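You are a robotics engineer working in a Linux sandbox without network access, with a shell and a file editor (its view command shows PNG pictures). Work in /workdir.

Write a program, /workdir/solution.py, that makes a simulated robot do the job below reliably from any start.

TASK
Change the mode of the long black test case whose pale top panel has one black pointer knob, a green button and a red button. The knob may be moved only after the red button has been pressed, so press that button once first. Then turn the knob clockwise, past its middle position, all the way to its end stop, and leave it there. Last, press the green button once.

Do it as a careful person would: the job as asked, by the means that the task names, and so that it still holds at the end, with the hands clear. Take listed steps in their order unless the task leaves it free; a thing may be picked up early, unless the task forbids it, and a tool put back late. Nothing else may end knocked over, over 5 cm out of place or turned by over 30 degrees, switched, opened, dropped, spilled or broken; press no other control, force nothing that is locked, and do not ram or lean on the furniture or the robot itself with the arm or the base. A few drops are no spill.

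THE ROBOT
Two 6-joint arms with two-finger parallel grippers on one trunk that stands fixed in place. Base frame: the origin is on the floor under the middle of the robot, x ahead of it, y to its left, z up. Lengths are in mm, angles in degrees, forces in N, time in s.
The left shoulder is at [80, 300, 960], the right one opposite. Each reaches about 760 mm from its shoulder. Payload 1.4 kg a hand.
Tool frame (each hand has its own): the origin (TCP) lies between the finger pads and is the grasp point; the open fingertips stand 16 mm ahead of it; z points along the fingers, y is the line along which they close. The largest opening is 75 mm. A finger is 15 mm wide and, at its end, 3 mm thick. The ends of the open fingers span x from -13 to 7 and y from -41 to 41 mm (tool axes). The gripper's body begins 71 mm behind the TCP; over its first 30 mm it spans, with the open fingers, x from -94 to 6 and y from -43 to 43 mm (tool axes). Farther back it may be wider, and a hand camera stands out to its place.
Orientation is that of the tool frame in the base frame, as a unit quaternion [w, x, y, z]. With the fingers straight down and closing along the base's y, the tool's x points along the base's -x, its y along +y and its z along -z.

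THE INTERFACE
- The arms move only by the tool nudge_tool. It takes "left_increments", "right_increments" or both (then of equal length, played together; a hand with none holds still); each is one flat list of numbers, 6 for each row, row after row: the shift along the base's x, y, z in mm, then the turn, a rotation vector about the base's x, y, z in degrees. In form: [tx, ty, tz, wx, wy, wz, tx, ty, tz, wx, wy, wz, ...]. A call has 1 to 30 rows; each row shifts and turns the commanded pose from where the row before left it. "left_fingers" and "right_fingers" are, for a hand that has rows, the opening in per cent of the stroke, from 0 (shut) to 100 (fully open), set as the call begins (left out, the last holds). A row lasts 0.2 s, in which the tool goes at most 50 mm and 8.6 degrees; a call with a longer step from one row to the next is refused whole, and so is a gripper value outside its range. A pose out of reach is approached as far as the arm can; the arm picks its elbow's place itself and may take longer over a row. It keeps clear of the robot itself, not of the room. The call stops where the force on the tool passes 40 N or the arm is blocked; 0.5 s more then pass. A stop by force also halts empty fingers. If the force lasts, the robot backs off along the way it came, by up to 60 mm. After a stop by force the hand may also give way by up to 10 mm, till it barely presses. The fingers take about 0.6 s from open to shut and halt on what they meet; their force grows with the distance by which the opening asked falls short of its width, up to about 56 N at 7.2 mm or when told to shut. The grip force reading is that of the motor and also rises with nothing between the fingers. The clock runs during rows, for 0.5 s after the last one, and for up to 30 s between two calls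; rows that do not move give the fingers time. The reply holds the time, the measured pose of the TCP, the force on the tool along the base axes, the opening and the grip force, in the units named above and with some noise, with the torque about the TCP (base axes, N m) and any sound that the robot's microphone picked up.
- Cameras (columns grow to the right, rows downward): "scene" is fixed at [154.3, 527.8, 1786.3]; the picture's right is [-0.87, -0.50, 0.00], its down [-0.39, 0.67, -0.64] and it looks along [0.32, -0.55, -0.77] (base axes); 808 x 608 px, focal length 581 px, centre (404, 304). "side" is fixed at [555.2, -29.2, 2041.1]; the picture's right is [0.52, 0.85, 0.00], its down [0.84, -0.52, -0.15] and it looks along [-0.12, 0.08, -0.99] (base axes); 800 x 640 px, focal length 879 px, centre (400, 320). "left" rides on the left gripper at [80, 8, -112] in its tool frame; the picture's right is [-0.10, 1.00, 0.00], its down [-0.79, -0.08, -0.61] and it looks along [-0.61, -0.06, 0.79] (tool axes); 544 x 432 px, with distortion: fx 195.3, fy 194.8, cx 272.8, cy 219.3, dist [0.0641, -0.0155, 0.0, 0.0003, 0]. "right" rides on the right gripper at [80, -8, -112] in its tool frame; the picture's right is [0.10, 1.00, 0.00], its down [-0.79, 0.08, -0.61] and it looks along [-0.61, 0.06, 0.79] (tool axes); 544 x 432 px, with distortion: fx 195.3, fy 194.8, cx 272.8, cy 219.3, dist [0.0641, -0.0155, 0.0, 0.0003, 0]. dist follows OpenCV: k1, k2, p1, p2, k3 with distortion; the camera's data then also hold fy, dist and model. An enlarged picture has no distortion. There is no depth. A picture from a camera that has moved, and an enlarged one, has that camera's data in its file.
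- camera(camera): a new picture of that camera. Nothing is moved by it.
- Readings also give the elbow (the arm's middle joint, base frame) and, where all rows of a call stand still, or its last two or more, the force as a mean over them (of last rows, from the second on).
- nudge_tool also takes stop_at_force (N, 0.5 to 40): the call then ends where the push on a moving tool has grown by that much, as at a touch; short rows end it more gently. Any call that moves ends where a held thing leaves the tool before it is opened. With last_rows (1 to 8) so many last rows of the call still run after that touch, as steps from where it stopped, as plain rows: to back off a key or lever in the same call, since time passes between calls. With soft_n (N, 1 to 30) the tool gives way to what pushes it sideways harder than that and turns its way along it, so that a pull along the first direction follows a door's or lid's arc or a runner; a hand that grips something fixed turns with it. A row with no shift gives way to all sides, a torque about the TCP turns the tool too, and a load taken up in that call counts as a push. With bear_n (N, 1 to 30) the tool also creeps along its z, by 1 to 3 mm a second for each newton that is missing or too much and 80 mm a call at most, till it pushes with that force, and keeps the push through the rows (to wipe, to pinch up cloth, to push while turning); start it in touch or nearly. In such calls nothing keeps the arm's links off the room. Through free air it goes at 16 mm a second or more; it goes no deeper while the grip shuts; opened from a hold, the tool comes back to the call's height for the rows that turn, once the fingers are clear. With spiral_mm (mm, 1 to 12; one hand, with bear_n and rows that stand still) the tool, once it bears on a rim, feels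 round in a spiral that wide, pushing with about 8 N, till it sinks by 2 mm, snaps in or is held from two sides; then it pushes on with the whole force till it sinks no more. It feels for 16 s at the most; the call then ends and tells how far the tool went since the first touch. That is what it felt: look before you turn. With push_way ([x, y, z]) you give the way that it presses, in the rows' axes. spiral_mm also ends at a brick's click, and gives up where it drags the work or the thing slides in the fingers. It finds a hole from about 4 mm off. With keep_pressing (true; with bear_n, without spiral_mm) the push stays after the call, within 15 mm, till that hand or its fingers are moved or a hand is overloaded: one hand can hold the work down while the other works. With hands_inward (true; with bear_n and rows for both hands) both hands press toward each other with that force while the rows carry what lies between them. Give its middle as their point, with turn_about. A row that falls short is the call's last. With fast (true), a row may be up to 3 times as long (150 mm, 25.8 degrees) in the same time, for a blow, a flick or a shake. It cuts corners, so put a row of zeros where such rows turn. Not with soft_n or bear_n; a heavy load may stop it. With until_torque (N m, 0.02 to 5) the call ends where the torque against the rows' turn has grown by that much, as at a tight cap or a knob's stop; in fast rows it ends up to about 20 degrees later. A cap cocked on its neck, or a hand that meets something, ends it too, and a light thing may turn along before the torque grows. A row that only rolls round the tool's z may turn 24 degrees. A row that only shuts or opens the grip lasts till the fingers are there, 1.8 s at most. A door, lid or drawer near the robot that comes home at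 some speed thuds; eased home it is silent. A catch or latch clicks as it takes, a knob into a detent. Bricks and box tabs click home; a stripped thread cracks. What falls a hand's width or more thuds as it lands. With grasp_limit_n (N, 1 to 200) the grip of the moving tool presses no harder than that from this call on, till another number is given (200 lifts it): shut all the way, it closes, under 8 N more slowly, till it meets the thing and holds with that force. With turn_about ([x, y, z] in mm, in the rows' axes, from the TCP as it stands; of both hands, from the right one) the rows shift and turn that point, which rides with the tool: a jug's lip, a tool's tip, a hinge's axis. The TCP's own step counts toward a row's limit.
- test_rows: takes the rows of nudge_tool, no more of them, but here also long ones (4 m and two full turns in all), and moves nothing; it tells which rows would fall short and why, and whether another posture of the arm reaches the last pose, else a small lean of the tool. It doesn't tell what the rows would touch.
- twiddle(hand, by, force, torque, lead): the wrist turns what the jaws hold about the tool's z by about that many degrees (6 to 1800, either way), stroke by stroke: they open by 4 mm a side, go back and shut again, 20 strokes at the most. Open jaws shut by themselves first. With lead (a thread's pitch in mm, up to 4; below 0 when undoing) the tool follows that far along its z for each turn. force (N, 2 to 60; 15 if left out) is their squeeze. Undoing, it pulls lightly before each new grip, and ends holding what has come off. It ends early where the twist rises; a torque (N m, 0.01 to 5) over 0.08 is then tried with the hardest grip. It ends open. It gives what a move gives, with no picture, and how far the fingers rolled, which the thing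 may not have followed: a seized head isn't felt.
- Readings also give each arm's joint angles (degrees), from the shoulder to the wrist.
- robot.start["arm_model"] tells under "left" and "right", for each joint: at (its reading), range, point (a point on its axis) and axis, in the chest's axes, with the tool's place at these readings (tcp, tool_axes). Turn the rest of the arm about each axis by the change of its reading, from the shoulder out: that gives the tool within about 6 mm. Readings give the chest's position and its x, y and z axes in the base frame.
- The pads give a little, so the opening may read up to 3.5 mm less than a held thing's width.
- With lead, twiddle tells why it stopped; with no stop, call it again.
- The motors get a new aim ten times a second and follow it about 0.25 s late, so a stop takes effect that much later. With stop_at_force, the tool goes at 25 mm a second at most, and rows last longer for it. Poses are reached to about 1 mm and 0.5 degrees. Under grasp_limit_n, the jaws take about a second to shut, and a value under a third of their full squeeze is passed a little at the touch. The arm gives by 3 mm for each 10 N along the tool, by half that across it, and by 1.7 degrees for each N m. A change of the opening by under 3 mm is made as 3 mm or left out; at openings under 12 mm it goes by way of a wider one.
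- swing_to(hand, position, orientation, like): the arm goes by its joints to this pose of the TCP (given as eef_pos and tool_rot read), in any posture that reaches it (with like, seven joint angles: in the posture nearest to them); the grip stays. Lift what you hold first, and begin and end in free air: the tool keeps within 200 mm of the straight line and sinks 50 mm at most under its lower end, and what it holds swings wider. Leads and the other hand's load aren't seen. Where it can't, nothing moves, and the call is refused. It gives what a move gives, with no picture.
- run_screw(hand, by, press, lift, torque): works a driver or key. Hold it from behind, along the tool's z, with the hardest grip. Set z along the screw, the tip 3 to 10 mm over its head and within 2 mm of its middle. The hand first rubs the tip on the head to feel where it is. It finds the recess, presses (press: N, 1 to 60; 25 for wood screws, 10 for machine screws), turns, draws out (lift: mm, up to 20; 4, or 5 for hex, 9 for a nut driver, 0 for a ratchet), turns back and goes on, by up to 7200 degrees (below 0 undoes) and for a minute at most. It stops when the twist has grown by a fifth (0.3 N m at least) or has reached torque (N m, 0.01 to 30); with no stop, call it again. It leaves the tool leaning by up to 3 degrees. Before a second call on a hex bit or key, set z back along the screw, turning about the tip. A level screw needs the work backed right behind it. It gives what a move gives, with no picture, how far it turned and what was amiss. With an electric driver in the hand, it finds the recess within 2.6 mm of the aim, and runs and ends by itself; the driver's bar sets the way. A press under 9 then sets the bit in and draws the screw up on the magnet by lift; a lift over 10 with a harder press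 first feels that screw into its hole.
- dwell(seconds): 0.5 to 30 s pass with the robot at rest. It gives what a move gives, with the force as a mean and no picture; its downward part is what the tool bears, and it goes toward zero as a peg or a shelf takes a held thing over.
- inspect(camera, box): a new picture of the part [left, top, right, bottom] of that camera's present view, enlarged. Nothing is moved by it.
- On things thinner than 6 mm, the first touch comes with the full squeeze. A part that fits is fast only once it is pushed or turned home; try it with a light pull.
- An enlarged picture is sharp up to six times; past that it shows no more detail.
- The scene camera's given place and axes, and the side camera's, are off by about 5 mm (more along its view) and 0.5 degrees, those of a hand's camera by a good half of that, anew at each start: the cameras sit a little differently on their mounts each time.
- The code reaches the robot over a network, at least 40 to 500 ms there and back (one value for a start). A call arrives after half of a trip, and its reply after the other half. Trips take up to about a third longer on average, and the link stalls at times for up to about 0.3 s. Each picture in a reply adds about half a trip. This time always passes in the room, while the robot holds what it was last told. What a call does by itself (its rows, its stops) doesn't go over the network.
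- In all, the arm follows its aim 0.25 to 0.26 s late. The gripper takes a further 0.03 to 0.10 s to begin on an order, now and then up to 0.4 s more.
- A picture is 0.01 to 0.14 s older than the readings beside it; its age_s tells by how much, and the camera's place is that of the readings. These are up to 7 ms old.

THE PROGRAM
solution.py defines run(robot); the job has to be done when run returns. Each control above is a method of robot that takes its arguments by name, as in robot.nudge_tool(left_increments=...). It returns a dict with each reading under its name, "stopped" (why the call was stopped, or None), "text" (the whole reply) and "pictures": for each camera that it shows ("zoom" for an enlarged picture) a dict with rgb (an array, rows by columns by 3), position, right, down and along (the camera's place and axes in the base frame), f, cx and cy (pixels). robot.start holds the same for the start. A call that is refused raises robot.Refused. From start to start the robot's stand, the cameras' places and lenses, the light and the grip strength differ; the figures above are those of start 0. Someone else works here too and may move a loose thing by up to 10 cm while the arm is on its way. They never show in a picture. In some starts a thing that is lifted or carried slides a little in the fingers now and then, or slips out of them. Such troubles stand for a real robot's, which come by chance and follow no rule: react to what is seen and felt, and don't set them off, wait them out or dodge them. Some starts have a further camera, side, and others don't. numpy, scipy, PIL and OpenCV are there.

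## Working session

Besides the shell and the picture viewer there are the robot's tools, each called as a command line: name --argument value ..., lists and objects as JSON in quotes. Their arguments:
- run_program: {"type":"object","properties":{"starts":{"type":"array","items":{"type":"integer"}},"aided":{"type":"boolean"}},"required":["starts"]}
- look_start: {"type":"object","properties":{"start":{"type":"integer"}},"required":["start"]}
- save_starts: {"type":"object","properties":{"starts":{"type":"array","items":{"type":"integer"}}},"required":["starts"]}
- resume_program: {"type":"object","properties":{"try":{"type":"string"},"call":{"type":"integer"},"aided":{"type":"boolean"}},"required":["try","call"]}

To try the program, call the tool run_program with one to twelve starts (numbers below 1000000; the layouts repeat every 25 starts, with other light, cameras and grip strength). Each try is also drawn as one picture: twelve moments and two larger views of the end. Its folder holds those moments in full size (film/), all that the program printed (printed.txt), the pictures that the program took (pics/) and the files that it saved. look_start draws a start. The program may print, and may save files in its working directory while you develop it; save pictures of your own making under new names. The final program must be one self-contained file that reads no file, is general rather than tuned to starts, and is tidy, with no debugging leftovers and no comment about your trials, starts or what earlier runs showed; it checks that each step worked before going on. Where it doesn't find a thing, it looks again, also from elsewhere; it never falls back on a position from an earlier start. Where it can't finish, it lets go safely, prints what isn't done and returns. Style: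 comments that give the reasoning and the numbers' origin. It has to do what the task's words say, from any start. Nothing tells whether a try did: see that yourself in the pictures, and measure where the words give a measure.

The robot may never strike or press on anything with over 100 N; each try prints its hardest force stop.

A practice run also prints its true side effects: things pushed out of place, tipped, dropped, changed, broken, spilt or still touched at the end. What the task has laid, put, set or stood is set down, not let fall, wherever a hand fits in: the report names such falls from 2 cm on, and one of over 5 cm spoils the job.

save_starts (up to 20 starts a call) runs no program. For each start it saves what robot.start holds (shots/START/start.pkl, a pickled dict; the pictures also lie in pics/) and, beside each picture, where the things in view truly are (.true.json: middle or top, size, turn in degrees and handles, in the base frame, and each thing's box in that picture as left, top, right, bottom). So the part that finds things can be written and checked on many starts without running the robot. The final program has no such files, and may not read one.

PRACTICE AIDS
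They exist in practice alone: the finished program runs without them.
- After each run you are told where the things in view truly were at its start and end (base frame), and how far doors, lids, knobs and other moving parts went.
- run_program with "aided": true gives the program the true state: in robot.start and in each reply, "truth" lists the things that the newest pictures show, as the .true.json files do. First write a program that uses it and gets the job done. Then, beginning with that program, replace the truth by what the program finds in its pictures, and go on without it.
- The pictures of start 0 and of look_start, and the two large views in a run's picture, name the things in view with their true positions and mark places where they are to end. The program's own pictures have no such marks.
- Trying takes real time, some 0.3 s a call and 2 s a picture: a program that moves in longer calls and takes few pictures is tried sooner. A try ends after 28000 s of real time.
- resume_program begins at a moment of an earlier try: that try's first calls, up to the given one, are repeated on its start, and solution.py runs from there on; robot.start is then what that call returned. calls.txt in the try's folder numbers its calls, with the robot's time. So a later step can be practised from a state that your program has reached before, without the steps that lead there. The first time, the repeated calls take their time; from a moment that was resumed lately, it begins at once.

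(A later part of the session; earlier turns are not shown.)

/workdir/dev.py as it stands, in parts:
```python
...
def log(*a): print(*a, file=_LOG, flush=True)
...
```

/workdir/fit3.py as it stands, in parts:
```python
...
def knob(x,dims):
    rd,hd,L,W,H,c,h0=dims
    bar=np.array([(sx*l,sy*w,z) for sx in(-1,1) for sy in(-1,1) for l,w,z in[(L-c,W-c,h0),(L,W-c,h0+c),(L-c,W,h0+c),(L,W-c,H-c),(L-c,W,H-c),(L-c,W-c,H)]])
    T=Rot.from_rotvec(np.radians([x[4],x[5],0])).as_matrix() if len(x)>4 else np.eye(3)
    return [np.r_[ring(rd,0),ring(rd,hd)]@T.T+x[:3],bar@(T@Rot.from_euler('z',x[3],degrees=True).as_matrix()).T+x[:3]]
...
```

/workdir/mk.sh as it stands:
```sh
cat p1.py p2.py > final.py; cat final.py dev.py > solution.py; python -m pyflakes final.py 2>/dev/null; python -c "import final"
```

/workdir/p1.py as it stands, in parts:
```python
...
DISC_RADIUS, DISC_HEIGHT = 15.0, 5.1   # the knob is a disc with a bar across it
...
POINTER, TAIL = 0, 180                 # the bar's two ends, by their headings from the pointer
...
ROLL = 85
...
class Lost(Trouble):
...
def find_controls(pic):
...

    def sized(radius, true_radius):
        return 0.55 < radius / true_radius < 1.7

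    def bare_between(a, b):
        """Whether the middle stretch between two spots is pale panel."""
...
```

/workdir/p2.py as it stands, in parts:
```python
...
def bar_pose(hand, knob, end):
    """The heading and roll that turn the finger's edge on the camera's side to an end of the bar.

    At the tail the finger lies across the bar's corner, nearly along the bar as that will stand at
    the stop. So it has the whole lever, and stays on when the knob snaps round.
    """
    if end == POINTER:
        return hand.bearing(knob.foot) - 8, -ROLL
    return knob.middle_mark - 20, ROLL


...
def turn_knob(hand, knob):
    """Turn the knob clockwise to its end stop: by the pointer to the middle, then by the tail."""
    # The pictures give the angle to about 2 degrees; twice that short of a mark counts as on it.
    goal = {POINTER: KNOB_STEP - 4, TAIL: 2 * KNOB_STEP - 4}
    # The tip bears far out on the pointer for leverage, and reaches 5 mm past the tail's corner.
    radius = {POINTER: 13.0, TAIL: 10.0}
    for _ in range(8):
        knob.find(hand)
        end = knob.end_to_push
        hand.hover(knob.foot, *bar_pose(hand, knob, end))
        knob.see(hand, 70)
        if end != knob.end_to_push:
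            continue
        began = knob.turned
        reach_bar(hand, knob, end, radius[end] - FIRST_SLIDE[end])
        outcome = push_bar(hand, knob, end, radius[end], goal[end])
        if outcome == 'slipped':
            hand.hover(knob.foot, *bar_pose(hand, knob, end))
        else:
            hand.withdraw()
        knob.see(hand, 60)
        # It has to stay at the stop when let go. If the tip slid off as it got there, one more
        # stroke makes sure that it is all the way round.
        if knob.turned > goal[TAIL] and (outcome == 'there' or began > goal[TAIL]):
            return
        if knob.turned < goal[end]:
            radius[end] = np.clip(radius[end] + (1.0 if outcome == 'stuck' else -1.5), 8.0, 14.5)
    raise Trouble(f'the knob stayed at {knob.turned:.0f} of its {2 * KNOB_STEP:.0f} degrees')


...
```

```bash
cd /workdir; python - <<'P'
s=open('p2.py').read()
s=s.replace("return knob.middle_mark - 20, ROLL","return knob.middle_mark - 16, ROLL")
s=s.replace("""and reaches 5 mm past the tail's corner.
    radius = {POINTER: 13.0, TAIL: 10.0}""","""and reaches 7 mm past the tail's corner.
    radius = {POINTER: 13.0, TAIL: 8.0}""")
s=s.replace("""            radius[end] = np.clip(radius[end] + (1.0 if outcome == 'stuck' else -1.5), 8.0, 14.5)
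""","""            # A pointer that sticks wants more lever; any other failure, a tip farther from the end.
            more_lever = end == POINTER and outcome == 'stuck'
            radius[end] = np.clip(radius[end] + (1.0 if more_lever else -1.5), 5.0, 14.5)
""")
open('p2.py','w').write(s)
s=open('p1.py').read()
s=s.replace("""    def sized(radius, true_radius):
        return 0.55 < radius / true_radius < 1.7
""","""    def sized(radius, true_radius):
        # A tall thing seen at a slant, with its shadow, may look twice as wide as its top.
        return 0.55 < radius / true_radius < (2.2 if true_radius == DISC_RADIUS else 1.7)
""")
open('p1.py','w').write(s)
P
sh mk.sh; cat tfind.py; python tfind.py | tail -30
```

```text
from p1 import *
import pickle,json,glob,time
np.set_printoptions(suppress=True,precision=0,linewidth=200)
def truth(T):
    g=lambda k:[t for t in T if k in t['name']][0]
    return {'red':np.array(g('stop')['handles'][0]),'green':np.array(g('start')['handles'][0]),'knob':np.array(g('dial')['pivot'])}
for s in range(33):
    st=pickle.load(open(f'shots/{s}/start.pkl','rb'))
    T=truth(json.load(open(glob.glob(f'shots/{s}/pics/*side.true.json')[0]))['things'])
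    out=[]
    for cam in('scene','side','left','right'):
        t0=time.time(); r=find_controls(st['pictures'][cam])
        out.append(cam+(' None' if r is None else ' %s %s %.1f'%(r['red']-T['red'],r['knob']-T['knob'],r['row'])))
    print(s,*out)
    if s<6:
        for h in('left','right'):
            r=find_controls(pickle.load(open(f'runs/005_start{s}/{h}_look.pkl','rb'))['pic'])
            print('     look',h,' None' if r is None else ' %s %s %.1f'%(r['red']-T['red'],r['knob']-T['knob'],r['row']))
5 scene [  5. -12.  -2.] [  7. -12.  -2.] 89.4 side [-3.  4. -9.] [-5.  4. -9.] 90.4 left None right None
     look left  [ 19. -31.  -7.] [ 75. -42.  -7.] 73.8
     look right  [64. 25.  8.] [41. 25.  8.] 96.7
6 scene [-4.  4. -3.] [-3.  4. -3.] 89.7 side [-4. -1. -5.] [-5. -1. -5.] 90.2 left None right None
7 scene [-3. -4. -8.] [-4. -4. -8.] 90.3 side [ -2.   4. -14.] [ -0.   4. -14.] 89.6 left None right None
8 scene [-6.  5. -5.] [-4.  5. -5.] 89.6 side [-3.  0. -6.] [-2.  0. -6.] 89.7 left None right None
9 scene [10.  9.  0.] [10.  9.  0.] 90.0 side [ 2.  7. -1.] [ 2.  7. -1.] 90.0 left None right None
10 scene [ 13.   4. -13.] [ 12.   4. -13.] 90.2 side [ 3. -1.  1.] [ 4. -1.  1.] 89.9 left None right None
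11 scene [ 1. -8. -4.] [ 4. -8. -4.] 89.2 side [-5.  2. -4.] [-6.  2. -4.] 90.3 left None right None
12 scene [10.  5.  6.] [10.  5.  6.] 90.0 side [-4. -0. -2.] [-5. -0. -2.] 90.2 left None right None
13 scene [ -6.   8. -10.] [ -9.   8. -10.] 90.9 side [ 8. -4. -5.] [ 7. -4. -5.] 90.4 left None right None
14 scene [ -8. -16.   5.] [-11. -16.   5.] 90.7 side [-6. -1. -8.] [-6. -1. -8.] 90.1 left None right None
15 scene [  8.  -5. -21.] [ 11.  -6. -21.] 89.2 side [ 7. -7. -2.] [ 7. -7. -2.] 90.1 left None right None
16 scene None side [ 8. -4. -7.] [ 9. -4. -7.] 89.8 left None right None
17 scene [-1. -5.  5.] [ 2. -6.  5.] 89.2 side [ 3.  5. -1.] [ 3.  5. -1.] 89.9 left None right None
18 scene [ 11. -14. -23.] [ 11. -14. -23.] 90.0 side [ 3.  2. -2.] [ 2.  2. -2.] 90.3 left None right None
19 scene [-11.   3.  -0.] [-13.   3.  -0.] 90.4 side [-5. -2.  2.] [-2. -3.  2.] 89.3 left None right None
20 scene [ 2. -9. 11.] [ 6. -9. 11.] 89.0 side [ 1. -0. -5.] [ 1. -0. -5.] 90.2 left None right None
21 scene [  0. -14.  -5.] [  1. -14.  -5.] 89.8 side [ 3. -3. -5.] [ 2. -3. -5.] 90.4 left None right None
22 scene [-5.  3. -7.] [-4.  2. -7.] 89.5 side [ 1.  8. -0.] [ 0.  8. -0.] 90.2 left None right None
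23 scene [-3. -9. -8.] [-2. -9. -8.] 89.8 side [ 7. -1. -2.] [ 6. -1. -2.] 90.2 left None right None
24 scene [-11.  -3.   4.] [-9. -3.  4.] 89.4 side [ 1. -2. -7.] [ 1. -2. -7.] 89.9 left None right None
25 scene [ 4.  3. -9.] [ 4.  3. -9.] 89.8 side [-0. -4. 10.] [-2. -4. 10.] 90.3 left None right None
26 scene [ 4.  7. -1.] [ 4.  7. -1.] 90.0 side [-1. -2. -6.] [-1. -2. -6.] 90.2 left None right None
27 scene [-5. -7.  3.] [-3. -7.  3.] 89.5 side [ 5. -1.  1.] [ 4. -1.  1.] 90.3 left None right None
28 scene [-3.  4. -2.] [-5.  4. -2.] 90.6 side [ -3.  -5. -10.] [ -2.  -5. -10.] 89.7 left None right None
29 scene [-14.  -2.  -3.] [-13.  -2.  -3.] 89.7 side [  7. -10.   2.] [  6. -10.   2.] 90.2 left None right None
30 scene [-1. -8. -2.] [ 1. -8. -2.] 89.6 side [ 0. -1. -2.] [-1. -1. -2.] 90.5 left None right None
31 scene [ 3. -0.  4.] [ 0. -0.  4.] 90.7 side [ -7.   2. -13.] [ -6.   2. -13.] 89.7 left None right None
32 scene [ 4. -7. 19.] [ 5. -7. 19.] 89.6 side [ 1. -4. -2.] [-0. -4. -2.] 90.3 left None right None
```

run_program --starts '[45,44,23,0,42,47]' --aided true

```text
start 45: the program ran to its end; ended at 132 s after 131 calls; force stops 0; side effects: none; picture: runs/020_start45/film.png
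truly, at the start (base frame, mm): loop injection set stop button middle [530.0, -80.0, 1097.0], slid to -0.0 (shut 0.0, open 3.0); loop injection set mode dial middle [540.0, 120.0, 1101.0], turned to 0.0 degrees (shut 0.0, open 100.0); loop injection set start button middle [530.0, -20.0, 1097.0], slid to -0.0 (shut 0.0, open 3.0); data card stand middle [350.0, -350.0, 944.0], turned -90.0 degrees; mica test capacitor middle [380.0, -650.0, 901.0], turned -90.0 degrees; mica test capacitor middle [450.0, -650.0, 901.0], turned -90.0 degrees; flight case lid middle [600.0, -600.0, 1110.0], turned -180.0 degrees
truly, at the end (base frame, mm): loop injection set stop button middle [530.0, -80.0, 1097.0], slid to -0.0 (shut 0.0, open 3.0); loop injection set mode dial middle [540.0, 120.0, 1101.0], turned to 100.0 degrees (shut 0.0, open 100.0); loop injection set start button middle [530.0, -20.0, 1097.0], slid to -0.0 (shut 0.0, open 3.0); data card stand middle [350.0, -350.0, 944.0], turned -90.0 degrees
truly, parts that move: loop injection set stop button slides from 0 (shut) to 3 (open) mm: -0 at the start, -0 to 3 on the way, -0 at the end; loop injection set mode dial turns from 0 (shut) to 100 (open) degrees: 0 at the start, 0 to 100 on the way, 100 at the end; loop injection set start button slides from 0 (shut) to 3 (open) mm: -0 at the start, -0 to 3 on the way, -0 at the end; loop injection set power switch turns from 0 (shut) to 50 (open) degrees: -0 at the start, -0 to -0 on the way, -0 at the end

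start 44: the program ran to its end; ended at 192 s after 149 calls; force stops 0; side effects: none; picture: runs/020_start44/film.png
truly, at the start (base frame, mm): loop injection set stop button middle [530.0, -80.0, 1097.0], slid to -0.0 (shut 0.0, open 3.0); loop injection set mode dial middle [540.0, 120.0, 1101.0], turned to 0.0 degrees (shut 0.0, open 100.0); loop injection set start button middle [530.0, -20.0, 1097.0], slid to -0.0 (shut 0.0, open 3.0); data card stand middle [350.0, -350.0, 944.0], turned -90.0 degrees; mica test capacitor middle [380.0, -650.0, 901.0], turned -90.0 degrees; flight case lid middle [600.0, -600.0, 1110.0], turned -180.0 degrees
truly, at the end (base frame, mm): loop injection set stop button middle [530.0, -80.0, 1097.0], slid to -0.0 (shut 0.0, open 3.0); loop injection set mode dial middle [540.0, 120.0, 1101.0], turned to 100.0 degrees (shut 0.0, open 100.0); loop injection set start button middle [530.0, -20.0, 1097.0], slid to -0.0 (shut 0.0, open 3.0); data card stand middle [350.0, -350.0, 944.0], turned -90.0 degrees
truly, parts that move: loop injection set stop button slides from 0 (shut) to 3 (open) mm: -0 at the start, -0 to 3 on the way, -0 at the end; loop injection set mode dial turns from 0 (shut) to 100 (open) degrees: 0 at the start, 0 to 100 on the way, 100 at the end; loop injection set start button slides from 0 (shut) to 3 (open) mm: -0 at the start, -0 to 3 on the way, -0 at the end; loop injection set power switch turns from 0 (shut) to 50 (open) degrees: -0 at the start, -0 to -0 on the way, -0 at the end

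start 23: the program ran to its end; ended at 163 s after 152 calls; force stops 0; side effects: none; picture: runs/020_start23/film.png
truly, at the start (base frame, mm): loop injection set stop button middle [530.0, -80.0, 1097.0], slid to -0.0 (shut 0.0, open 3.0); loop injection set mode dial middle [540.0, 120.0, 1101.0], turned to 0.0 degrees (shut 0.0, open 100.0); loop injection set start button middle [530.0, -20.0, 1097.0], slid to -0.0 (shut 0.0, open 3.0); data card stand middle [350.0, -350.0, 944.0], turned -90.0 degrees; mica test capacitor middle [380.0, -650.0, 901.0], turned -90.0 degrees; mica test capacitor middle [450.0, -650.0, 901.0], turned -90.0 degrees; flight case lid middle [600.0, -600.0, 1110.0], turned -180.0 degrees
truly, at the end (base frame, mm): loop injection set stop button middle [530.0, -80.0, 1097.0], slid to -0.0 (shut 0.0, open 3.0); loop injection set mode dial middle [540.0, 120.0, 1101.0], turned to 100.0 degrees (shut 0.0, open 100.0); loop injection set start button middle [530.0, -20.0, 1097.0], slid to -0.0 (shut 0.0, open 3.0); data card stand middle [350.0, -350.0, 944.0], turned -90.0 degrees; loop injection set middle [620.0, -80.0, 1007.0], turned -90.0 degrees
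truly, parts that move: loop injection set stop button slides from 0 (shut) to 3 (open) mm: -0 at the start, -0 to 3 on the way, -0 at the end; loop injection set mode dial turns from 0 (shut) to 100 (open) degrees: 0 at the start, 0 to 100 on the way, 100 at the end; loop injection set start button slides from 0 (shut) to 3 (open) mm: -0 at the start, -0 to 3 on the way, -0 at the end

start 0: the program ran to its end; ended at 125 s after 121 calls; force stops 0; side effects: none; picture: runs/020_start0/film.png
truly, at the start (base frame, mm): loop injection set stop button middle [580.0, -80.0, 1097.0], slid to -0.0 (shut 0.0, open 3.0); loop injection set mode dial middle [590.0, 120.0, 1101.0], turned to 0.0 degrees (shut 0.0, open 100.0); loop injection set start button middle [580.0, -20.0, 1097.0], slid to -0.0 (shut 0.0, open 3.0); data card stand middle [400.0, -350.0, 944.0], turned -90.0 degrees; mica test capacitor middle [430.0, -650.0, 901.0], turned -90.0 degrees; mica test capacitor middle [500.0, -650.0, 901.0], turned -90.0 degrees; far console wide bay left door middle [369.0, 279.0, 470.0], turned to 0.0 degrees (shut 0.0, open 105.0)
truly, at the end (base frame, mm): loop injection set stop button middle [580.0, -80.0, 1097.0], slid to -0.0 (shut 0.0, open 3.0); loop injection set mode dial middle [590.0, 120.0, 1101.0], turned to 100.0 degrees (shut 0.0, open 100.0); loop injection set start button middle [580.0, -20.0, 1097.0], slid to -0.0 (shut 0.0, open 3.0); data card stand middle [400.0, -350.0, 944.0], turned -90.0 degrees
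truly, parts that move: loop injection set stop button slides from 0 (shut) to 3 (open) mm: -0 at the start, -0 to 3 on the way, -0 at the end; loop injection set mode dial turns from 0 (shut) to 100 (open) degrees: 0 at the start, 0 to 100 on the way, 100 at the end; loop injection set start button slides from 0 (shut) to 3 (open) mm: -0 at the start, -0 to 3 on the way, -0 at the end; far console wide bay left door turns from 0 (shut) to 105 (open) degrees: 0 at the start, 0 to 0 on the way, 0 at the end; loop injection set power switch turns from 0 (shut) to 50 (open) degrees: -0 at the start, -0 to -0 on the way, -0 at the end

start 42: the program ran to its end; ended at 196 s after 135 calls; force stops 0; side effects: none; picture: runs/020_start42/film.png
truly, at the start (base frame, mm): loop injection set stop button middle [530.0, -80.0, 1097.0], slid to -0.0 (shut 0.0, open 3.0); loop injection set mode dial middle [540.0, 120.0, 1101.0], turned to 0.0 degrees (shut 0.0, open 100.0); loop injection set start button middle [530.0, -20.0, 1097.0], slid to -0.0 (shut 0.0, open 3.0); data card stand middle [350.0, -350.0, 944.0], turned -90.0 degrees; mica test capacitor middle [380.0, -650.0, 901.0], turned -90.0 degrees; mica test capacitor middle [450.0, -650.0, 901.0], turned -90.0 degrees; flight case lid middle [600.0, -600.0, 1110.0], turned -180.0 degrees
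truly, at the end (base frame, mm): loop injection set stop button middle [530.0, -80.0, 1097.0], slid to -0.0 (shut 0.0, open 3.0); loop injection set mode dial middle [540.0, 120.0, 1101.0], turned to 100.0 degrees (shut 0.0, open 100.0); loop injection set start button middle [530.0, -20.0, 1097.0], slid to -0.0 (shut 0.0, open 3.0); data card stand middle [350.0, -350.0, 944.0], turned -90.0 degrees
truly, parts that move: loop injection set stop button slides from 0 (shut) to 3 (open) mm: -0 at the start, -0 to 3 on the way, -0 at the end; loop injection set mode dial turns from 0 (shut) to 100 (open) degrees: 0 at the start, 0 to 100 on the way, 100 at the end; loop injection set start button slides from 0 (shut) to 3 (open) mm: -0 at the start, -0 to 3 on the way, -0 at the end; loop injection set power switch turns from 0 (shut) to 50 (open) degrees: -0 at the start, -0 to -0 on the way, -0 at the end

start 47: the program ran to its end; ended at 134 s after 119 calls; force stops 0; side effects: none; picture: runs/020_start47/film.png
truly, at the start (base frame, mm): loop injection set stop button middle [530.0, -80.0, 1097.0], slid to -0.0 (shut 0.0, open 3.0); loop injection set mode dial middle [540.0, 120.0, 1101.0], turned to 0.0 degrees (shut 0.0, open 100.0); loop injection set start button middle [530.0, -20.0, 1097.0], slid to -0.0 (shut 0.0, open 3.0); data card stand middle [350.0, -350.0, 944.0], turned -90.0 degrees; mica test capacitor middle [380.0, -650.0, 901.0], turned -90.0 degrees; mica test capacitor middle [450.0, -650.0, 901.0], turned -90.0 degrees; flight case lid middle [600.0, -600.0, 1110.0], turned -180.0 degrees
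truly, at the end (base frame, mm): loop injection set stop button middle [530.0, -80.0, 1097.0], slid to -0.0 (shut 0.0, open 3.0); loop injection set mode dial middle [540.0, 120.0, 1101.0], turned to 100.0 degrees (shut 0.0, open 100.0); loop injection set start button middle [530.0, -20.0, 1097.0], slid to -0.0 (shut 0.0, open 3.0); data card stand middle [350.0, -350.0, 944.0], turned -90.0 degrees; loop injection set middle [620.0, -80.0, 1007.0], turned -90.0 degrees
truly, parts that move: loop injection set stop button slides from 0 (shut) to 3 (open) mm: -0 at the start, -0 to 3 on the way, -0 at the end; loop injection set mode dial turns from 0 (shut) to 100 (open) degrees: 0 at the start, 0 to 100 on the way, 100 at the end; loop injection set start button slides from 0 (shut) to 3 (open) mm: -0 at the start, -0 to 3 on the way, -0 at the end; loop injection set power switch turns from 0 (shut) to 50 (open) degrees: -0 at the start, -0 to -0 on the way, -0 at the end
```

```bash
cd /workdir; sh lg2.sh 020 | cut -c1-420
```

```text
== runs/020_start0
 press red lean 54 [6.8 2.5 21. ] [0.2 -1.1 14. ] <click> d [-15.3 -8.7 -72. ] got [ -3.2 -0.7 -16.5] F [2.9, 1.2, 6.2] el 76.7
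 push_bar 0 13.0 46.0: 0(12,7,12) 0(12,7,12) 0(12,7,11) 0(12,7,10) 1(12,7,10) 1(12,7,10) 2(12,7,10) 2(12,8,11) 3(12,7,10) fly[ 19.3 -16.4 14.5] <click> -> slipped
 push_bar 180 8.0 96.0: 51(7,9,12) 51(7,9,12) 51(7,10,12) 51(7,10,12) 51(8,10,12) 51(7,10,12) 52(8,10,12) 52(8,11,12) 52(8,11,12) 52(8,10,12) <click> 100(5,8,12) -> there
 press green lean 56 [7.6 2.8 21.5] [0.6 -0.6 13.9] <click> d [-14.7 -10.6 -71.9] got [ -4.7 -1.7 -16.7] F [1.4, 0.8, 5.5] el 71.8
== runs/020_start23
 press red lean 48 [4.3 5.5 20.2] [-1.6 2.3 15. ] <click> d [-13.1 -12.5 -73. ] got [ -0.2 -2.2 -17.9] F [2.0, 2.4, 7.6] el 77.7
 push_bar 0 13.0 46.0: fly[ 0.1 -6. 23.4] -> slipped
 push_bar 0 11.5 46.0: 1(10,6,13) 1(11,6,10) 1(10,6,12) 1(10,6,12) 1(10,6,11) 2(10,6,11) 2(10,6,11) 3(10,6,11) 3(10,6,12) 3(10,6,11) fly[ 22.2 -26.1 20.1] <click> -> slipped
 push_bar 180 8.0 96.0: 55(8,9,12) 55(8,10,12) 55(8,10,12) 55(8,10,12) 55(8,10,12) 55(8,11,12) 54(9,11,12) 54(9,11,12) 55(9,11,12) 55(9,11,12) <click> 101(5,8,12) -> there
 press green lean 52 [1. 7.3 15.2] [-2.3 4.3 15.4] [-0.2 -1.3 12.5] <click> d [-13.5 -10.3 -70.5] got [ -1.1 -0.2 -16. ] F [2.6, 1.5, 8.7] el 77.3
== runs/020_start42
 press red lean 48 [2.6 5. 26.5] [-1.7 2.8 16. ] [-1.4 1.3 13.3] <click> d [-13.4 -11.5 -71.3] got [ 3.4 -2.1 -17.2] F [0.6, 1.2, 7.0] el 87.4
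 push_bar 0 13.0 46.0: -0(12,6,13) -0(11,6,11) -0(11,6,11) 0(12,6,11) 0(12,6,10) 0(12,6,11) 0(11,6,11) 1(12,6,11) 1(12,6,11) 2(12,6,11) 2(12,6,11) 3(12,6,11) 3(12,6,10) fly[ 27.5 -31.6 33.1] <click> -> slipped
 push_bar 180 8.0 96.0: 54(7,8,12) 54(7,8,12) 54(7,9,12) 54(7,9,12) 54(7,9,12) 54(7,10,12) 54(7,10,12) 54(7,10,12) 55(7,10,12) <click> 100(4,6,11) -> there
 press green lean 48 [0.5 4.1 22.4] [-0.4 1.8 12.6] <click> d [-13.3 -13.5 -70.6] got [ -0.2 -2.2 -16.4] F [3.3, 3.2, 6.8] el 79.7
== runs/020_start44
 press red lean 48 [3.8 2.8 25.7] [-0.8 -0. 16.6] <click> d [-13.9 -10.3 -74.6] got [ 0.7 -1.3 -20.1] F [2.5, 1.8, 8.8] el 84.2
 push_bar 0 13.0 46.0: -0(13,6,13) -0(12,6,12) -0(12,6,12) -0(12,6,10) -0(11,6,13) -0(11,6,12) 0(11,6,12) 0(11,6,12) 1(11,6,13) 1(11,6,13) 2(11,6,13) 3(11,6,13) 7(11,6,13) fly[ 27. -32.4 21.2] <click> -> slipped
 push_bar 180 8.0 96.0: 54(8,8,18) 54(8,8,17) 54(8,9,17) 54(8,9,18) 54(8,10,17) 54(8,10,18) 54(8,10,18) 54(7,10,18) 54(8,10,18) 53(8,10,18) 53(7,10,18) 53(8,10,18) 53(8,10,18) 53(8,10,18) 53(8,10,18) 53(7,10,18) 54(7,10,18) 54(8,10,17) 54(8,10,17) <click> 99(2,6,8) -> there
 press green lean 48 [2.8 2.8 19.7] [-0.2 0.5 16.2] <click> d [-13.4 -12.2 -74.2] got [ 0.2 -2.5 -19.8] F [0.7, 0.8, 6.5] el 74.2
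== runs/020_start45
 press red lean 48 [3.6 -0.9 22.4] [0.5 -0.1 15.2] <click> d [-15.2 -10.3 -73.2] got [ -2.6 -1.7 -17.7] F [2.1, 1.4, 8.0] el 79.7
 push_bar 0 13.0 46.0: 1(11,7,13) 1(12,7,11) 1(12,7,11) 1(11,7,11) 1(11,7,11) 2(11,7,12) 2(11,7,11) 2(11,7,11) 3(11,7,12) 4(11,7,12) fly[ 20. -19. 16.8] <click> -> slipped
 push_bar 180 8.0 96.0: 52(9,10,13) 52(8,10,13) 52(9,10,13) 52(9,10,13) 52(9,11,13) 52(9,11,13) 52(9,11,13) 52(9,12,13) 52(9,12,13) 52(9,12,12) 52(9,11,13) 52(9,11,13) 52(9,11,13) 53(9,11,12) <click> 100(5,8,13) -> there
 press green lean 50 [4.1 3. 20. ] [0.6 -0.5 15.3] <click> d [-14.2 -11.3 -73.3] got [ -3. -2.3 -17.7] F [2.3, 2.1, 7.8] el 74.2
== runs/020_start47
 press red lean 48 [6. -1. 22.3] [-0.4 -0.1 14. ] <click> d [-14.2 -10.4 -72. ] got [ -1.1 -1.3 -17.1] F [0.3, 1.1, 7.8] el 80.4
 push_bar 0 13.0 46.0: -0(12,7,14) -0(13,7,12) -0(13,7,12) 0(12,7,12) 0(13,7,12) 1(12,7,12) 2(12,7,12) 2(12,7,12) 2(12,7,12) 21(11,8,12) fly[ 11. -41.5 17.1] <click> -> slipped
 push_bar 180 8.0 96.0: 58(8,8,11) 57(8,8,12) 57(8,9,11) 57(8,9,12) 57(8,9,11) 57(8,10,11) 57(8,10,11) 58(8,10,11) <click> 99(6,7,12) -> there
 press green lean 50 [4.4 1. 19.4] [0.9 -1.6 14.5] <click> d [-14.5 -10.3 -72.5] got [ -4.3 -0.5 -17.2] F [-0.1, -0.3, 4.8] el 75.7
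```

```bash
cd /workdir; grep -n "" runs/020_start44/log.txt | sed -n '/>> reach_bar 180/,/<< push_bar/p' | cut -c1-200; echo; grep -n "" runs/020_start23/log.txt | sed -n '/>> reach_bar 0/,/<< push_bar/p' | cut -c1-200 | head -60; grep "<< tip" runs/020_start*/log.txt
```

```text
96:>> reach_bar 180 8.0
97:>> steepest_axes -15.835872210473397 85
98:<< steepest_axes lean 48
99:104.1 l d [113.5 -32.  -71.1] got [112.1 -32.7 -75.8] F [-7.3, 3.9, -6.9] el 70.8 
100:     K#31 turned 53.9 true 54.8  u -7.7 n -10.0 z 34.3 [ 537.1  131.2 1081.3]
101:105.9 l d [-0.3 -3.7 -2.3] got [ 0.9 -2.8 -0.3] F [-1.7, 1.2, -0.6] el 70.5 
102:     K#32 turned 54.2 true 54.8  u -6.0 n -10.9 z 33.8 [ 536.2  129.3 1081.5]
103:107.7 l d [ -2.1  -2.8 -12.8] got [  0.6  -3.3 -15.9] F [4.9, -1.5, 4.0] el 74.0 
104:     K#33 turned 54.1 true 54.8  u -5.1 n -14.1 z 17.2 [ 536.1  129.3 1082.3]
105:109.3 l d [-2.8  0.5 -5.2] got [-1.6 -0.2 -7.9] F [8.7, -4.0, 5.5] el 76.2 
106:     K#34 turned 54.1 true 54.8  u -7.0 n -14.6 z 9.1 [ 536.4  129.6 1082.5]
107:111.0 l d [-0.9  1.   2.9] got [-0.7  0.2  0.6] F [2.4, -0.9, -0.4] el 76.4 
108:     K#35 turned 54.1 true 54.8  u -7.8 n -14.5 z 9.8 [ 536.5  129.6 1082.4]
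109:>> push_bar 180 8.0 96.0
110:113.4 l d [ 1.8 13.5  2.1] got [1.  8.7 7.2] F [3.6, -2.9, 3.5] el 76.7 
111:     K#36 turned 53.9 true 54.8  u -8.0 n -8.1 z 17.6 [ 537.5  131.9 1081.9]
112:115.7 l d [ 2.7  8.  -3.9] got [ 0.6  0.3 -0.7] F [2.8, -4.9, 3.8] el 78.3 
113:     K#37 turned 53.8 true 54.7  u -7.8 n -8.3 z 17.4 [ 537.9  132.4 1081.3]
114:117.9 l d [ 2.2  6.2 -3.7] got [ 0.5  0.1 -0.3] F [1.2, -4.9, 4.6] el 79.4 
115:     K#38 turned 53.8 true 54.6  u -7.9 n -8.7 z 17.4 [ 538.4  133.  1080.9]
116:120.2 l d [ 2.4  6.2 -3.5] got [ 0.4 -0.1 -0.4] F [-0.5, -5.8, 4.5] el 80.6 
117:     K#39 turned 53.9 true 54.6  u -7.8 n -9.1 z 17.5 [ 538.7  133.3 1080.5]
118:122.4 l d [ 2.2  6.  -3.5] got [ 0.5 -0.  -0.4] F [-1.2, -6.0, 5.2] el 81.6 
119:     K#40 turned 53.6 true 54.5  u -7.6 n -9.6 z 17.4 [ 539.   133.8 1080.1]
120:124.5 l d [ 2.   6.2 -3.3] got [ 0.4  0.2 -0.4] F [-2.8, -7.0, 5.5] el 82.7 
121:     K#41 turned 53.6 true 54.5  u -7.5 n -9.6 z 17.6 [ 539.4  133.9 1079.6]
122:126.8 l d [ 2.1  5.9 -3.4] got [ 0.2  0.  -0.3] F [-3.3, -8.0, 6.0] el 83.4 
123:     K#42 turned 53.5 true 54.5  u -7.6 n -9.9 z 18.0 [ 539.6  134.3 1078.9]
124:129.0 l d [ 2.   6.  -3.8] got [ 0.4  0.5 -0.2] F [-8.2, -6.1, 3.5] el 83.3 
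125:     K#43 turned 53.5 true 54.4  u -7.4 n -9.8 z 18.0 [ 539.9  134.7 1078.7]
126:131.2 l d [ 1.6  6.4 -3.6] got [ 0.2  0.4 -0.2] F [-9.5, -7.5, 3.4] el 83.4 
127:     K#44 turned 53.5 true 54.5  u -7.6 n -9.7 z 17.6 [ 540.3  135.  1078.9]
128:133.4 l d [ 1.8  6.3 -3. ] got [ 0.1  0.2 -0.2] F [-9.9, -7.9, 5.6] el 83.4 
129:     K#45 turned 53.4 true 54.5  u -7.8 n -9.8 z 17.6 [ 540.5  135.3 1078.7]
130:135.6 l d [ 1.7  6.2 -3.4] got [ 0.3  0.3 -0.2] F [-11.2, -8.5, 6.5] el 83.4 
131:     K#46 turned 53.3 true 54.5  u -7.4 n -9.7 z 17.5 [ 540.4  135.6 1078.6]
132:137.8 l d [ 1.2  6.3 -3.3] got [0.1 0.4 0. ] F [-11.5, -10.4, 6.8] el 83.3 
133:     K#47 turned 53.4 true 54.6  u -7.6 n -9.6 z 17.7 [ 540.7  135.9 1078.4]
134:140.0 l d [ 1.7  6.2 -3.4] got [ 0.3  0.3 -0.2] F [-15.3, -10.0, 6.2] el 83.3 
135:     K#48 turned 53.3 true 54.7  u -7.8 n -9.5 z 17.6 [ 541.2  136.1 1078.2]
136:142.2 l d [ 2.   6.1 -3.4] got [ 0.5  0.2 -0.2] F [-17.4, -10.0, 8.0] el 83.2 
137:     K#49 turned 53.4 true 54.7  u -7.6 n -9.8 z 17.6 [ 541.5  136.5 1078.1]
138:144.4 l d [ 1.5  6.5 -3.5] got [ 0.2  0.3 -0.2] F [-20.0, -10.0, 7.4] el 83.2 
139:     K#50 turned 53.4 true 54.8  u -7.6 n -10.0 z 17.7 [ 541.7  137.1 1077.7]
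140:146.6 l d [ 1.5  6.6 -3.6] got [ 0.5  0.5 -0.1] F [-19.4, -13.1, 10.2] el 83.2 
141:     K#51 turned 53.3 true 54.9  u -7.4 n -9.6 z 17.7 [ 542.   137.2 1077.6]
142:148.8 l d [ 1.9  5.9 -3.2] got [ 0.3  0.3 -0.2] F [-20.3, -13.3, 10.9] el 83.1 
143:     K#52 turned 53.5 true 55.0  u -7.4 n -9.6 z 17.7 [ 542.3  137.5 1077.5]
144:151.2 l d [ 1.6  6.3 -3.3] got [ 0.1  0.6 -0.4] F [-22.5, -13.4, 12.8] el 83.3 
145:     K#53 turned 53.7 true 55.3  u -7.5 n -9.6 z 17.3 [ 542.5  138.  1077.4]
146:153.3 l d [ 1.6  6.5 -3. ] got [ 0.5  0.1 -1.4] F [-23.0, -14.6, 12.9] el 83.2 
147:     K#54 turned 54.2 true 56.0  u -7.8 n -10.1 z 17.4 [ 543.4  138.5 1075.9]
148:155.5 l d [ 2.4  6.4 -4.4] got [ 1.2  7.6 -9.5] F [-24.1, -12.9, 12.6] el 83.2 ['heard: click']
149:     K#55 turned 99.1 true 100.0  u -2.5 n -6.3 z 7.7 [ 542.9  138.7 1076.1]
150:159.7 l d [ -38.3 -112.6   83.4] got [-10.8   0.5  36. ] F [-1.7, 2.5, -0.8] el 73.7 
151:<< push_bar there

45:>> reach_bar 0 11.0
46:>> steepest_axes -28.560141223162276 -85
47:<< steepest_axes lean 48
48:46.0 l d [ 52.2  -0.3 -76. ] got [ 51.3  -2.2 -73.7] F [0.5, 0.0, 3.6] el 80.2 
49:     K#11 turned 1.3 true 0.0  u 14.0 n 80.0 z 40.9 [ 536.5  114.3 1085.7]
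50:47.5 l d [ 13.4 -18.5 -11.9] got [ 13.2 -18.7 -13.2] F [0.2, 0.9, 1.3] el 80.5 
51:     K#12 turned 1.0 true 0.0  u 10.0 n 58.2 z 26.1 [ 536.6  113.5 1087.3]
52:48.9 l d [ 14.4 -12.9  -3.9] got [ 11.3 -11.   -8.5] F [-4.6, 1.3, -3.2] el 78.5 
53:     K#13 turned 1.0 true 0.0  u 9.7 n 42.7 z 16.8 [ 536.5  113.1 1088.2]
54:50.3 l d [ 14.6 -12.   -0. ] got [ 14.1 -13.1  -0.5] F [-5.4, 1.4, -3.6] el 74.7 
55:     K#14 turned 1.0 true 0.0  u 9.4 n 23.3 z 15.9 [ 536.5  113.3 1088.5]
56:51.7 l d [10.4 -7.3 -3.9] got [11.6 -6.4 -1.2] F [-5.4, 1.9, -2.9] el 71.7 
57:     K#15 turned 0.6 true 0.0  u 12.6 n 10.5 z 14.7 [ 536.5  113.1 1088.6]
58:52.8 l d [-1.2 -1.1 -2.7] got [ 1.2 -1.2  1.4] F [1.9, 0.8, 3.9] el 71.7 
59:     K#16 turned 0.7 true 0.0  u 12.4 n 8.6 z 15.9 [ 536.5  113.3 1088.8]
60:54.0 l d [-2.5  0.3 -3.9] got [ -0.4  -0.1 -10.8] F [7.2, 0.3, 4.9] el 73.9 
61:     K#17 turned 1.5 true 0.0  u 13.5 n 8.1 z 4.0 [ 534.8  112.8 1089.8]
62:55.1 l d [-3.6 -0.   8. ] got [-2.5 -0.3 -0.6] F [0.0, 0.2, -2.4] el 73.6 
63:     K#18 turned 1.3 true 0.0  u 11.5 n 10.0 z 3.4 [ 535.1  112.7 1089.9]
64:>> push_bar 0 13.0 46.0
65:57.1 l d [ 3.7 -5.5 10.3] got [ 0.1 -6.  23.4] F [-5.0, 0.4, -2.5] el 69.0 
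66:58.6 l d [-7.8  2.3 21.7] got [-7.1  2.6 19.7] F [-7.2, -0.2, -6.9] el 63.7 
67:<< push_bar slipped
76:>> reach_bar 0 9.5
77:>> steepest_axes -28.53400355799769 -85
78:<< steepest_axes lean 48
79:70.5 l d [ 51.3  -2.6 -76.1] got [ 49.3  -6.8 -75.3] F [-0.5, 0.8, 0.6] el 80.7 
80:     K#21 turned 1.1 true 0.0  u 10.5 n 79.9 z 38.2 [ 536.7  114.1 1086.2]
81:72.1 l d [ 14.8 -16.8  -9.2] got [ 14.2 -16.4 -13.3] F [-5.5, 0.4, -4.4] el 80.1 
82:     K#22 turned 1.3 true 0.0  u 8.5 n 58.7 z 23.0 [ 536.4  113.4 1088.1]
83:73.5 l d [ 14.6 -13.3  -0.8] got [ 14.9 -12.6  -0.3] F [-8.2, 2.2, -5.4] el 76.3 
84:     K#23 turned 1.2 true 0.0  u 9.1 n 39.2 z 22.7 [ 536.6  113.4 1088.1]
85:74.9 l d [ 11.3 -10.4  -5.9] got [ 10.6 -11.4  -6.2] F [-5.9, 1.7, -3.5] el 74.5 
86:     K#24 turned 0.9 true 0.0  u 8.2 n 23.9 z 16.1 [ 536.6  113.2 1088.5]
87:76.2 l d [10.6 -7.9 -4.1] got [ 9.6 -7.7 -3.7] F [-3.8, 1.1, -0.7] el 72.6 
88:     K#25 turned 0.8 true 0.0  u 9.1 n 11.4 z 11.7 [ 536.3  113.1 1089.2]
89:>> push_bar 0 11.5 46.0
90:78.0 l d [ 5.3 -5.8  2. ] got [ 5.4 -2.9  1.3] F [-6.0, 1.6, -3.8] el 70.3 
91:     K#26 turned 0.6 true 0.1  u 10.5 n 5.6 z 12.9 [ 536.6  113.1 1089.2]
92:79.6 l d [ 2.2 -2.4  1.2] got [ 0.1  0.2 -2.5] F [-7.2, 3.0, -4.0] el 69.3 
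93:     K#27 turned 0.7 true 0.1  u 11.1 n 6.1 z 10.3 [ 536.6  112.6 1089.4]
94:81.2 l d [ 1.8 -3.2  2.9] got [-0.3 -0.5  1.8] F [-6.4, 4.1, -2.0] el 67.1 
95:     K#28 turned 0.9 true 0.2  u 10.4 n 6.2 z 12.1 [ 536.8  112.5 1089.3]
96:82.7 l d [ 2.3 -2.6  1.5] got [-0.1 -0.5 -0.7] F [-7.7, 4.3, -3.2] el 65.6 
97:     K#29 turned 1.0 true 0.3  u 10.1 n 6.0 z 11.5 [ 536.8  112.3 1089.2]
98:84.3 l d [ 2.1 -2.5  1.8] got [ 0.  -0.   0.2] F [-6.6, 4.9, -0.9] el 64.1 
99:     K#30 turned 1.0 true 0.3  u 10.2 n 6.1 z 11.4 [ 536.9  112.1 1089.5]
100:85.9 l d [ 2.2 -2.5  2.3] got [ 0.1 -0.2  0. ] F [-9.7, 6.4, -2.9] el 62.5 
101:     K#31 turned 1.6 true 0.9  u 10.1 n 6.3 z 11.4 [ 537.1  111.9 1089.6]
102:87.4 l d [ 2.3 -3.   2.1] got [ 0.1 -0.1  0.1] F [-10.1, 5.6, -3.1] el 60.7 
103:     K#32 turned 2.3 true 1.5  u 10.0 n 6.3 z 11.4 [ 537.1  111.9 1089.6]
104:89.0 l d [ 2.  -2.8  2. ] got [ 0.1 -0.1  0.1] F [-10.3, 6.2, -3.0] el 58.7 
105:     K#33 turned 2.6 true 2.0  u 10.0 n 6.4 z 11.4 [ 537.3  111.7 1089.7]
106:90.6 l d [ 2.2 -2.8  2.1] got [ 0.1 -0.1  0.2] F [-11.0, 7.5, -3.4] el 56.8 
107:     K#34 turned 3.2 true 2.5  u 10.0 n 6.3 z 11.6 [ 537.2  111.7 1089.6]
108:92.2 l d [ 1.9 -2.9  1.7] got [ 0.1 -0.5  0.1] F [-11.8, 8.0, -3.5] el 55.2 
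109:     K#35 turned 3.4 true 2.7  u 10.1 n 6.5 z 11.3 [ 537.3  111.  1090.1]
110:93.8 l d [ 2.1 -3.5  2.5] got [ 22.2 -26.1  20.1] F [1.7, 0.1, 2.1] el 53.1 ['heard: click']
111:95.2 l d [-1.4  5.5  2.4] got [0.7 1.3 2. ] F [-4.0, 1.0, -3.5] el 52.9 
112:<< push_bar slipped
runs/020_start0/log.txt:<< tip [ 6.4 -0.3 17.3]
runs/020_start0/log.txt:<< tip [ 5.  -5.4 16.3]
runs/020_start23/log.txt:<< tip [ 8.2 -1.  16.3]
runs/020_start23/log.txt:<< tip [ 9.7 -0.8 12.9]
runs/020_start42/log.txt:<< tip [ 4.6 -1.2 20.4]
runs/020_start42/log.txt:<< tip [ 6.4 -5.7 20.6]
runs/020_start44/log.txt:<< tip [ 4.9  0.5 19.2]
runs/020_start44/log.txt:<< tip [ 6.8 -2.6 13.4]
runs/020_start45/log.txt:<< tip [ 8.9 -1.7  8.8]
runs/020_start45/log.txt:<< tip [ 3.   0.6 21. ]
runs/020_start47/log.txt:<< tip [ 4.2  1.6 15.6]
runs/020_start47/log.txt:<< tip [ 6.1 -6.3 17.5]
```

```bash
cd /workdir; cat tk3.py; cat mont.py
```

```text
import pickle,sys,numpy as np,cv2
from final import *
ims=[]
for f in sys.argv[1:]:
    p=pickle.load(open(f,'rb')); pic=p['pic']; im=(255*(pic['rgb']/255.)**0.6).astype(np.uint8).copy()
    tip=p['P']+p['R']@p['tip']; c=project(pic,p['guess']).astype(int)
    cv2.circle(im,tuple(project(pic,tip).astype(int).tolist()),1,(255,0,0),-1)
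    x,y=np.clip(c-[130,110],0,None); im=cv2.resize(im[y:y+250,x:x+260],(600,577),interpolation=cv2.INTER_CUBIC)
    cv2.putText(im,f[5:],(5,15),0,.5,(255,255,0)); ims.append(im)
while len(ims)%3: ims.append(ims[0]*0)
cv2.imwrite('m1.png',np.vstack([np.hstack(ims[i:i+3]) for i in range(0,len(ims),3)])[...,::-1])
import sys,glob,cv2,numpy as np
cols=int(sys.argv[1]); w=int(sys.argv[2]); fs=[f for g in sys.argv[3:] for f in sorted(glob.glob(g))]
ims=[]
for f in fs:
    im=cv2.resize(cv2.imread(f),(w,int(w*.8)),interpolation=cv2.INTER_AREA); cv2.putText(im,f.replace('runs/','').replace('start','s')[:-4],(3,14),0,.45,(0,255,255),1); ims.append(im)
while len(ims)%cols: ims.append(ims[0]*0)
cv2.imwrite('m1.png',np.vstack([np.hstack(ims[i:i+cols]) for i in range(0,len(ims),cols)]))
```

```bash
cd /workdir; cat > lg3.py <<'P'
import sys,re,glob
for run in sys.argv[1:]:
  for d in sorted(glob.glob(f'runs/{run}_start*')):
    L=open(d+'/log.txt').read().split('\n'); mode=None; out=''
    for l in L:
        if l.startswith('>> reach_bar'): mode='r'; seq=[]; end=l.split()[2]; push=[]
        if l.startswith('>> push_bar'): mode='p'
        if l.startswith('<< push_bar'):
            print(d[5:],'%3s'%end,' '.join(seq[(3 if end=='0' else 2):]),'|',' '.join(push[:3]),'n=%d'%len(push),l[12:]); mode=None
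        if 'K#' in l and mode:
            m=re.search(r'turned (\S+) true (\S+) +u (\S+) n (\S+) z (\S+)',l); s='(%.0f,%.0f,%.0f)'%(abs(float(m[3])),abs(float(m[4])),float(m[5]))
            (seq if mode=='r' else push).append(s)
P
python lg3.py 016 017 018 019 020 | sort -k2,2 -s
```

```text
016_start0   0 (9,38,24) (11,24,16) (10,9,14) | (12,7,13) (12,7,10) (12,7,10) n=9 slipped
016_start23   0 (11,38,25) (10,25,14) (10,9,12) | (12,6,15) (13,6,11) (10,6,11) n=9 slipped
016_start23   0 (10,35,16) (4,19,20) (9,11,8) (10,9,16) (11,9,13) | (10,6,8) (10,6,8) n=2 there
016_start3   0 (10,39,21) (11,24,17) (10,10,14) | (12,7,13) (13,7,10) (11,7,11) n=9 slipped
016_start35   0 (8,39,22) (10,23,17) (11,10,12) | (13,7,13) (13,7,12) (13,7,12) n=7 there
016_start36   0 (11,38,21) (10,24,16) (10,11,11) | (11,6,13) (12,6,11) (12,6,13) n=10 slipped
016_start37   0 (8,39,22) (10,24,17) (11,10,12) | (13,6,12) (12,7,12) (12,7,12) n=7 there
017_start38   0 (11,24,17) (12,11,13) | (12,7,13) (12,7,11) (12,6,11) n=6 there
017_start39   0 (10,22,16) (10,10,12) | (13,7,14) (12,7,14) (12,8,14) n=6 there
017_start40   0 (14,23,20) (11,13,10) (12,9,14) | (12,7,13) (12,7,13) (12,7,12) n=5 there
017_start41   0 (9,24,19) (10,12,11) | (13,7,12) (13,7,12) (13,7,12) n=8 there
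018_start42   0 (11,24,16) (11,12,12) | (12,6,12) (11,6,10) (12,6,12) n=11 slipped
018_start43   0 (12,24,18) (11,11,13) | (11,7,13) (12,7,13) (11,7,13) n=10 there
018_start44   0 (12,25,16) (11,10,12) | (12,6,13) (13,6,12) (12,6,12) n=11 slipped
018_start45   0 (12,24,20) (11,12,9) (11,9,14) | (11,6,12) (11,7,12) (11,7,12) n=11 slipped
018_start45   0 (5,20,20) (11,12,8) (11,10,15) | (12,6,12) (12,6,12) n=2 there
019_start0   0 (12,22,22) (8,12,11) (11,8,12) | (12,7,15) (12,7,11) (12,7,10) n=10 slipped
019_start23   0 (12,21,21) (11,12,9) (13,9,13) | (10,6,13) (11,6,11) (11,6,12) n=9 slipped
019_start44   0 (12,26,16) (12,10,11) | (13,6,14) (12,6,13) (11,6,10) n=13 slipped
019_start45   0 (10,22,20) (11,13,10) (12,8,14) | (10,7,12) (10,6,12) (10,6,12) n=10 slipped
019_start46   0 (13,21,20) (10,14,11) (12,8,12) | (12,7,12) (12,7,12) (12,7,12) n=7 there
019_start47   0 (12,24,17) (11,11,11) | (13,7,13) (13,7,12) (12,7,12) n=10 there
020_start0   0 (10,24,16) (11,10,15) | (12,7,12) (12,7,12) (12,7,11) n=9 slipped
020_start23   0 (9,23,16) (13,10,15) (12,9,16) (14,8,4) (12,10,3) |  n=0 slipped
020_start23   0 (8,24,16) (9,11,12) | (10,6,13) (11,6,10) (10,6,12) n=10 slipped
020_start42   0 (10,25,14) (13,11,13) | (12,6,13) (11,6,11) (11,6,11) n=13 slipped
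020_start44   0 (10,27,16) (12,10,12) | (13,6,13) (12,6,12) (12,6,12) n=13 slipped
020_start45   0 (10,25,18) (11,9,13) | (11,7,13) (12,7,11) (12,7,11) n=10 slipped
020_start47   0 (11,24,16) (10,11,11) | (12,7,14) (13,7,12) (13,7,12) n=10 slipped
016_start0 180 (8,19,21) (10,14,20) (9,14,12) | (9,8,12) (10,8,12) (9,9,12) n=10 there
016_start23 180 (8,14,37) (5,13,10) (9,10,15) (10,12,11) | (10,10,12) (10,10,12) (10,11,12) n=11 there
016_start3 180 (8,18,23) (12,16,21) (11,16,12) | (8,8,13) (8,8,12) (8,9,12) n=9 there
016_start35 180 (7,18,28) (10,11,23) (10,12,12) | (9,7,12) (9,8,12) (9,8,12) n=6 there
016_start36 180 (6,12,35) (8,14,14) | (10,8,14) (10,9,14) (10,9,14) n=9 there
016_start37 180 (7,14,26) (10,14,23) (10,15,11) | (9,8,12) (10,8,12) (10,8,12) n=7 there
017_start38 180 (9,13,22) (11,13,12) | (10,7,11) (10,7,11) (10,8,11) n=7 there
017_start39 180 (8,15,23) (11,14,12) | (10,8,11) (10,8,11) (9,8,11) n=5 there
017_start40 180 (10,12,21) (9,14,11) | (11,7,12) (11,7,12) (10,8,12) n=7 there
017_start41 180 (10,14,20) (10,15,13) | (10,8,12) (10,9,12) (10,9,12) n=8 there
018_start42 180 (8,14,19) (10,16,6) (10,14,10) | (9,8,10) (8,8,10) (9,8,10) n=8 there
018_start43 180 (12,14,22) (9,15,11) | (9,7,12) (9,7,12) (9,7,12) n=8 there
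018_start44 180 (6,15,18) (9,12,11) | (11,8,12) (10,9,12) (10,9,12) n=14 there
018_start45 180 (11,13,23) (8,14,12) | (11,11,12) (11,11,12) (11,11,12) n=11 there
019_start0 180 (10,16,20) (10,12,11) | (9,8,12) (8,9,12) (9,9,12) n=10 there
019_start23 180 (5,13,9) (8,11,14) (9,12,12) | (10,9,11) (10,10,11) (10,10,10) n=10 there
019_start44 180 (8,14,15) (8,14,9) (9,14,9) (10,14,8) (10,14,12) | (10,9,19) (10,9,19) (10,10,19) n=15 there
019_start45 180 (10,12,23) (8,11,11) (9,13,12) | (12,9,13) (12,9,13) (12,10,12) n=20 there
019_start46 180 (11,13,23) (9,13,11) | (8,8,11) (8,8,11) (8,8,11) n=5 there
019_start47 180 (8,14,19) (10,12,12) | (11,8,13) (10,8,13) (10,8,13) n=11 there
020_start0 180 (7,14,20) (8,13,12) | (7,9,12) (7,9,12) (7,10,12) n=11 there
020_start23 180 (9,11,25) (7,10,10) (8,14,12) | (8,9,12) (8,10,12) (8,10,12) n=11 there
020_start42 180 (7,15,23) (8,14,5) (8,13,7) (8,13,16) (8,13,16) | (7,8,12) (7,8,12) (7,9,12) n=10 there
020_start44 180 (5,14,17) (7,15,9) (8,14,10) | (8,8,18) (8,8,17) (8,9,17) n=20 there
020_start45 180 (7,10,20) (8,13,11) | (9,10,13) (8,10,13) (9,10,13) n=15 there
020_start47 180 (8,13,25) (8,13,12) | (8,8,11) (8,8,12) (8,9,11) n=9 there
```

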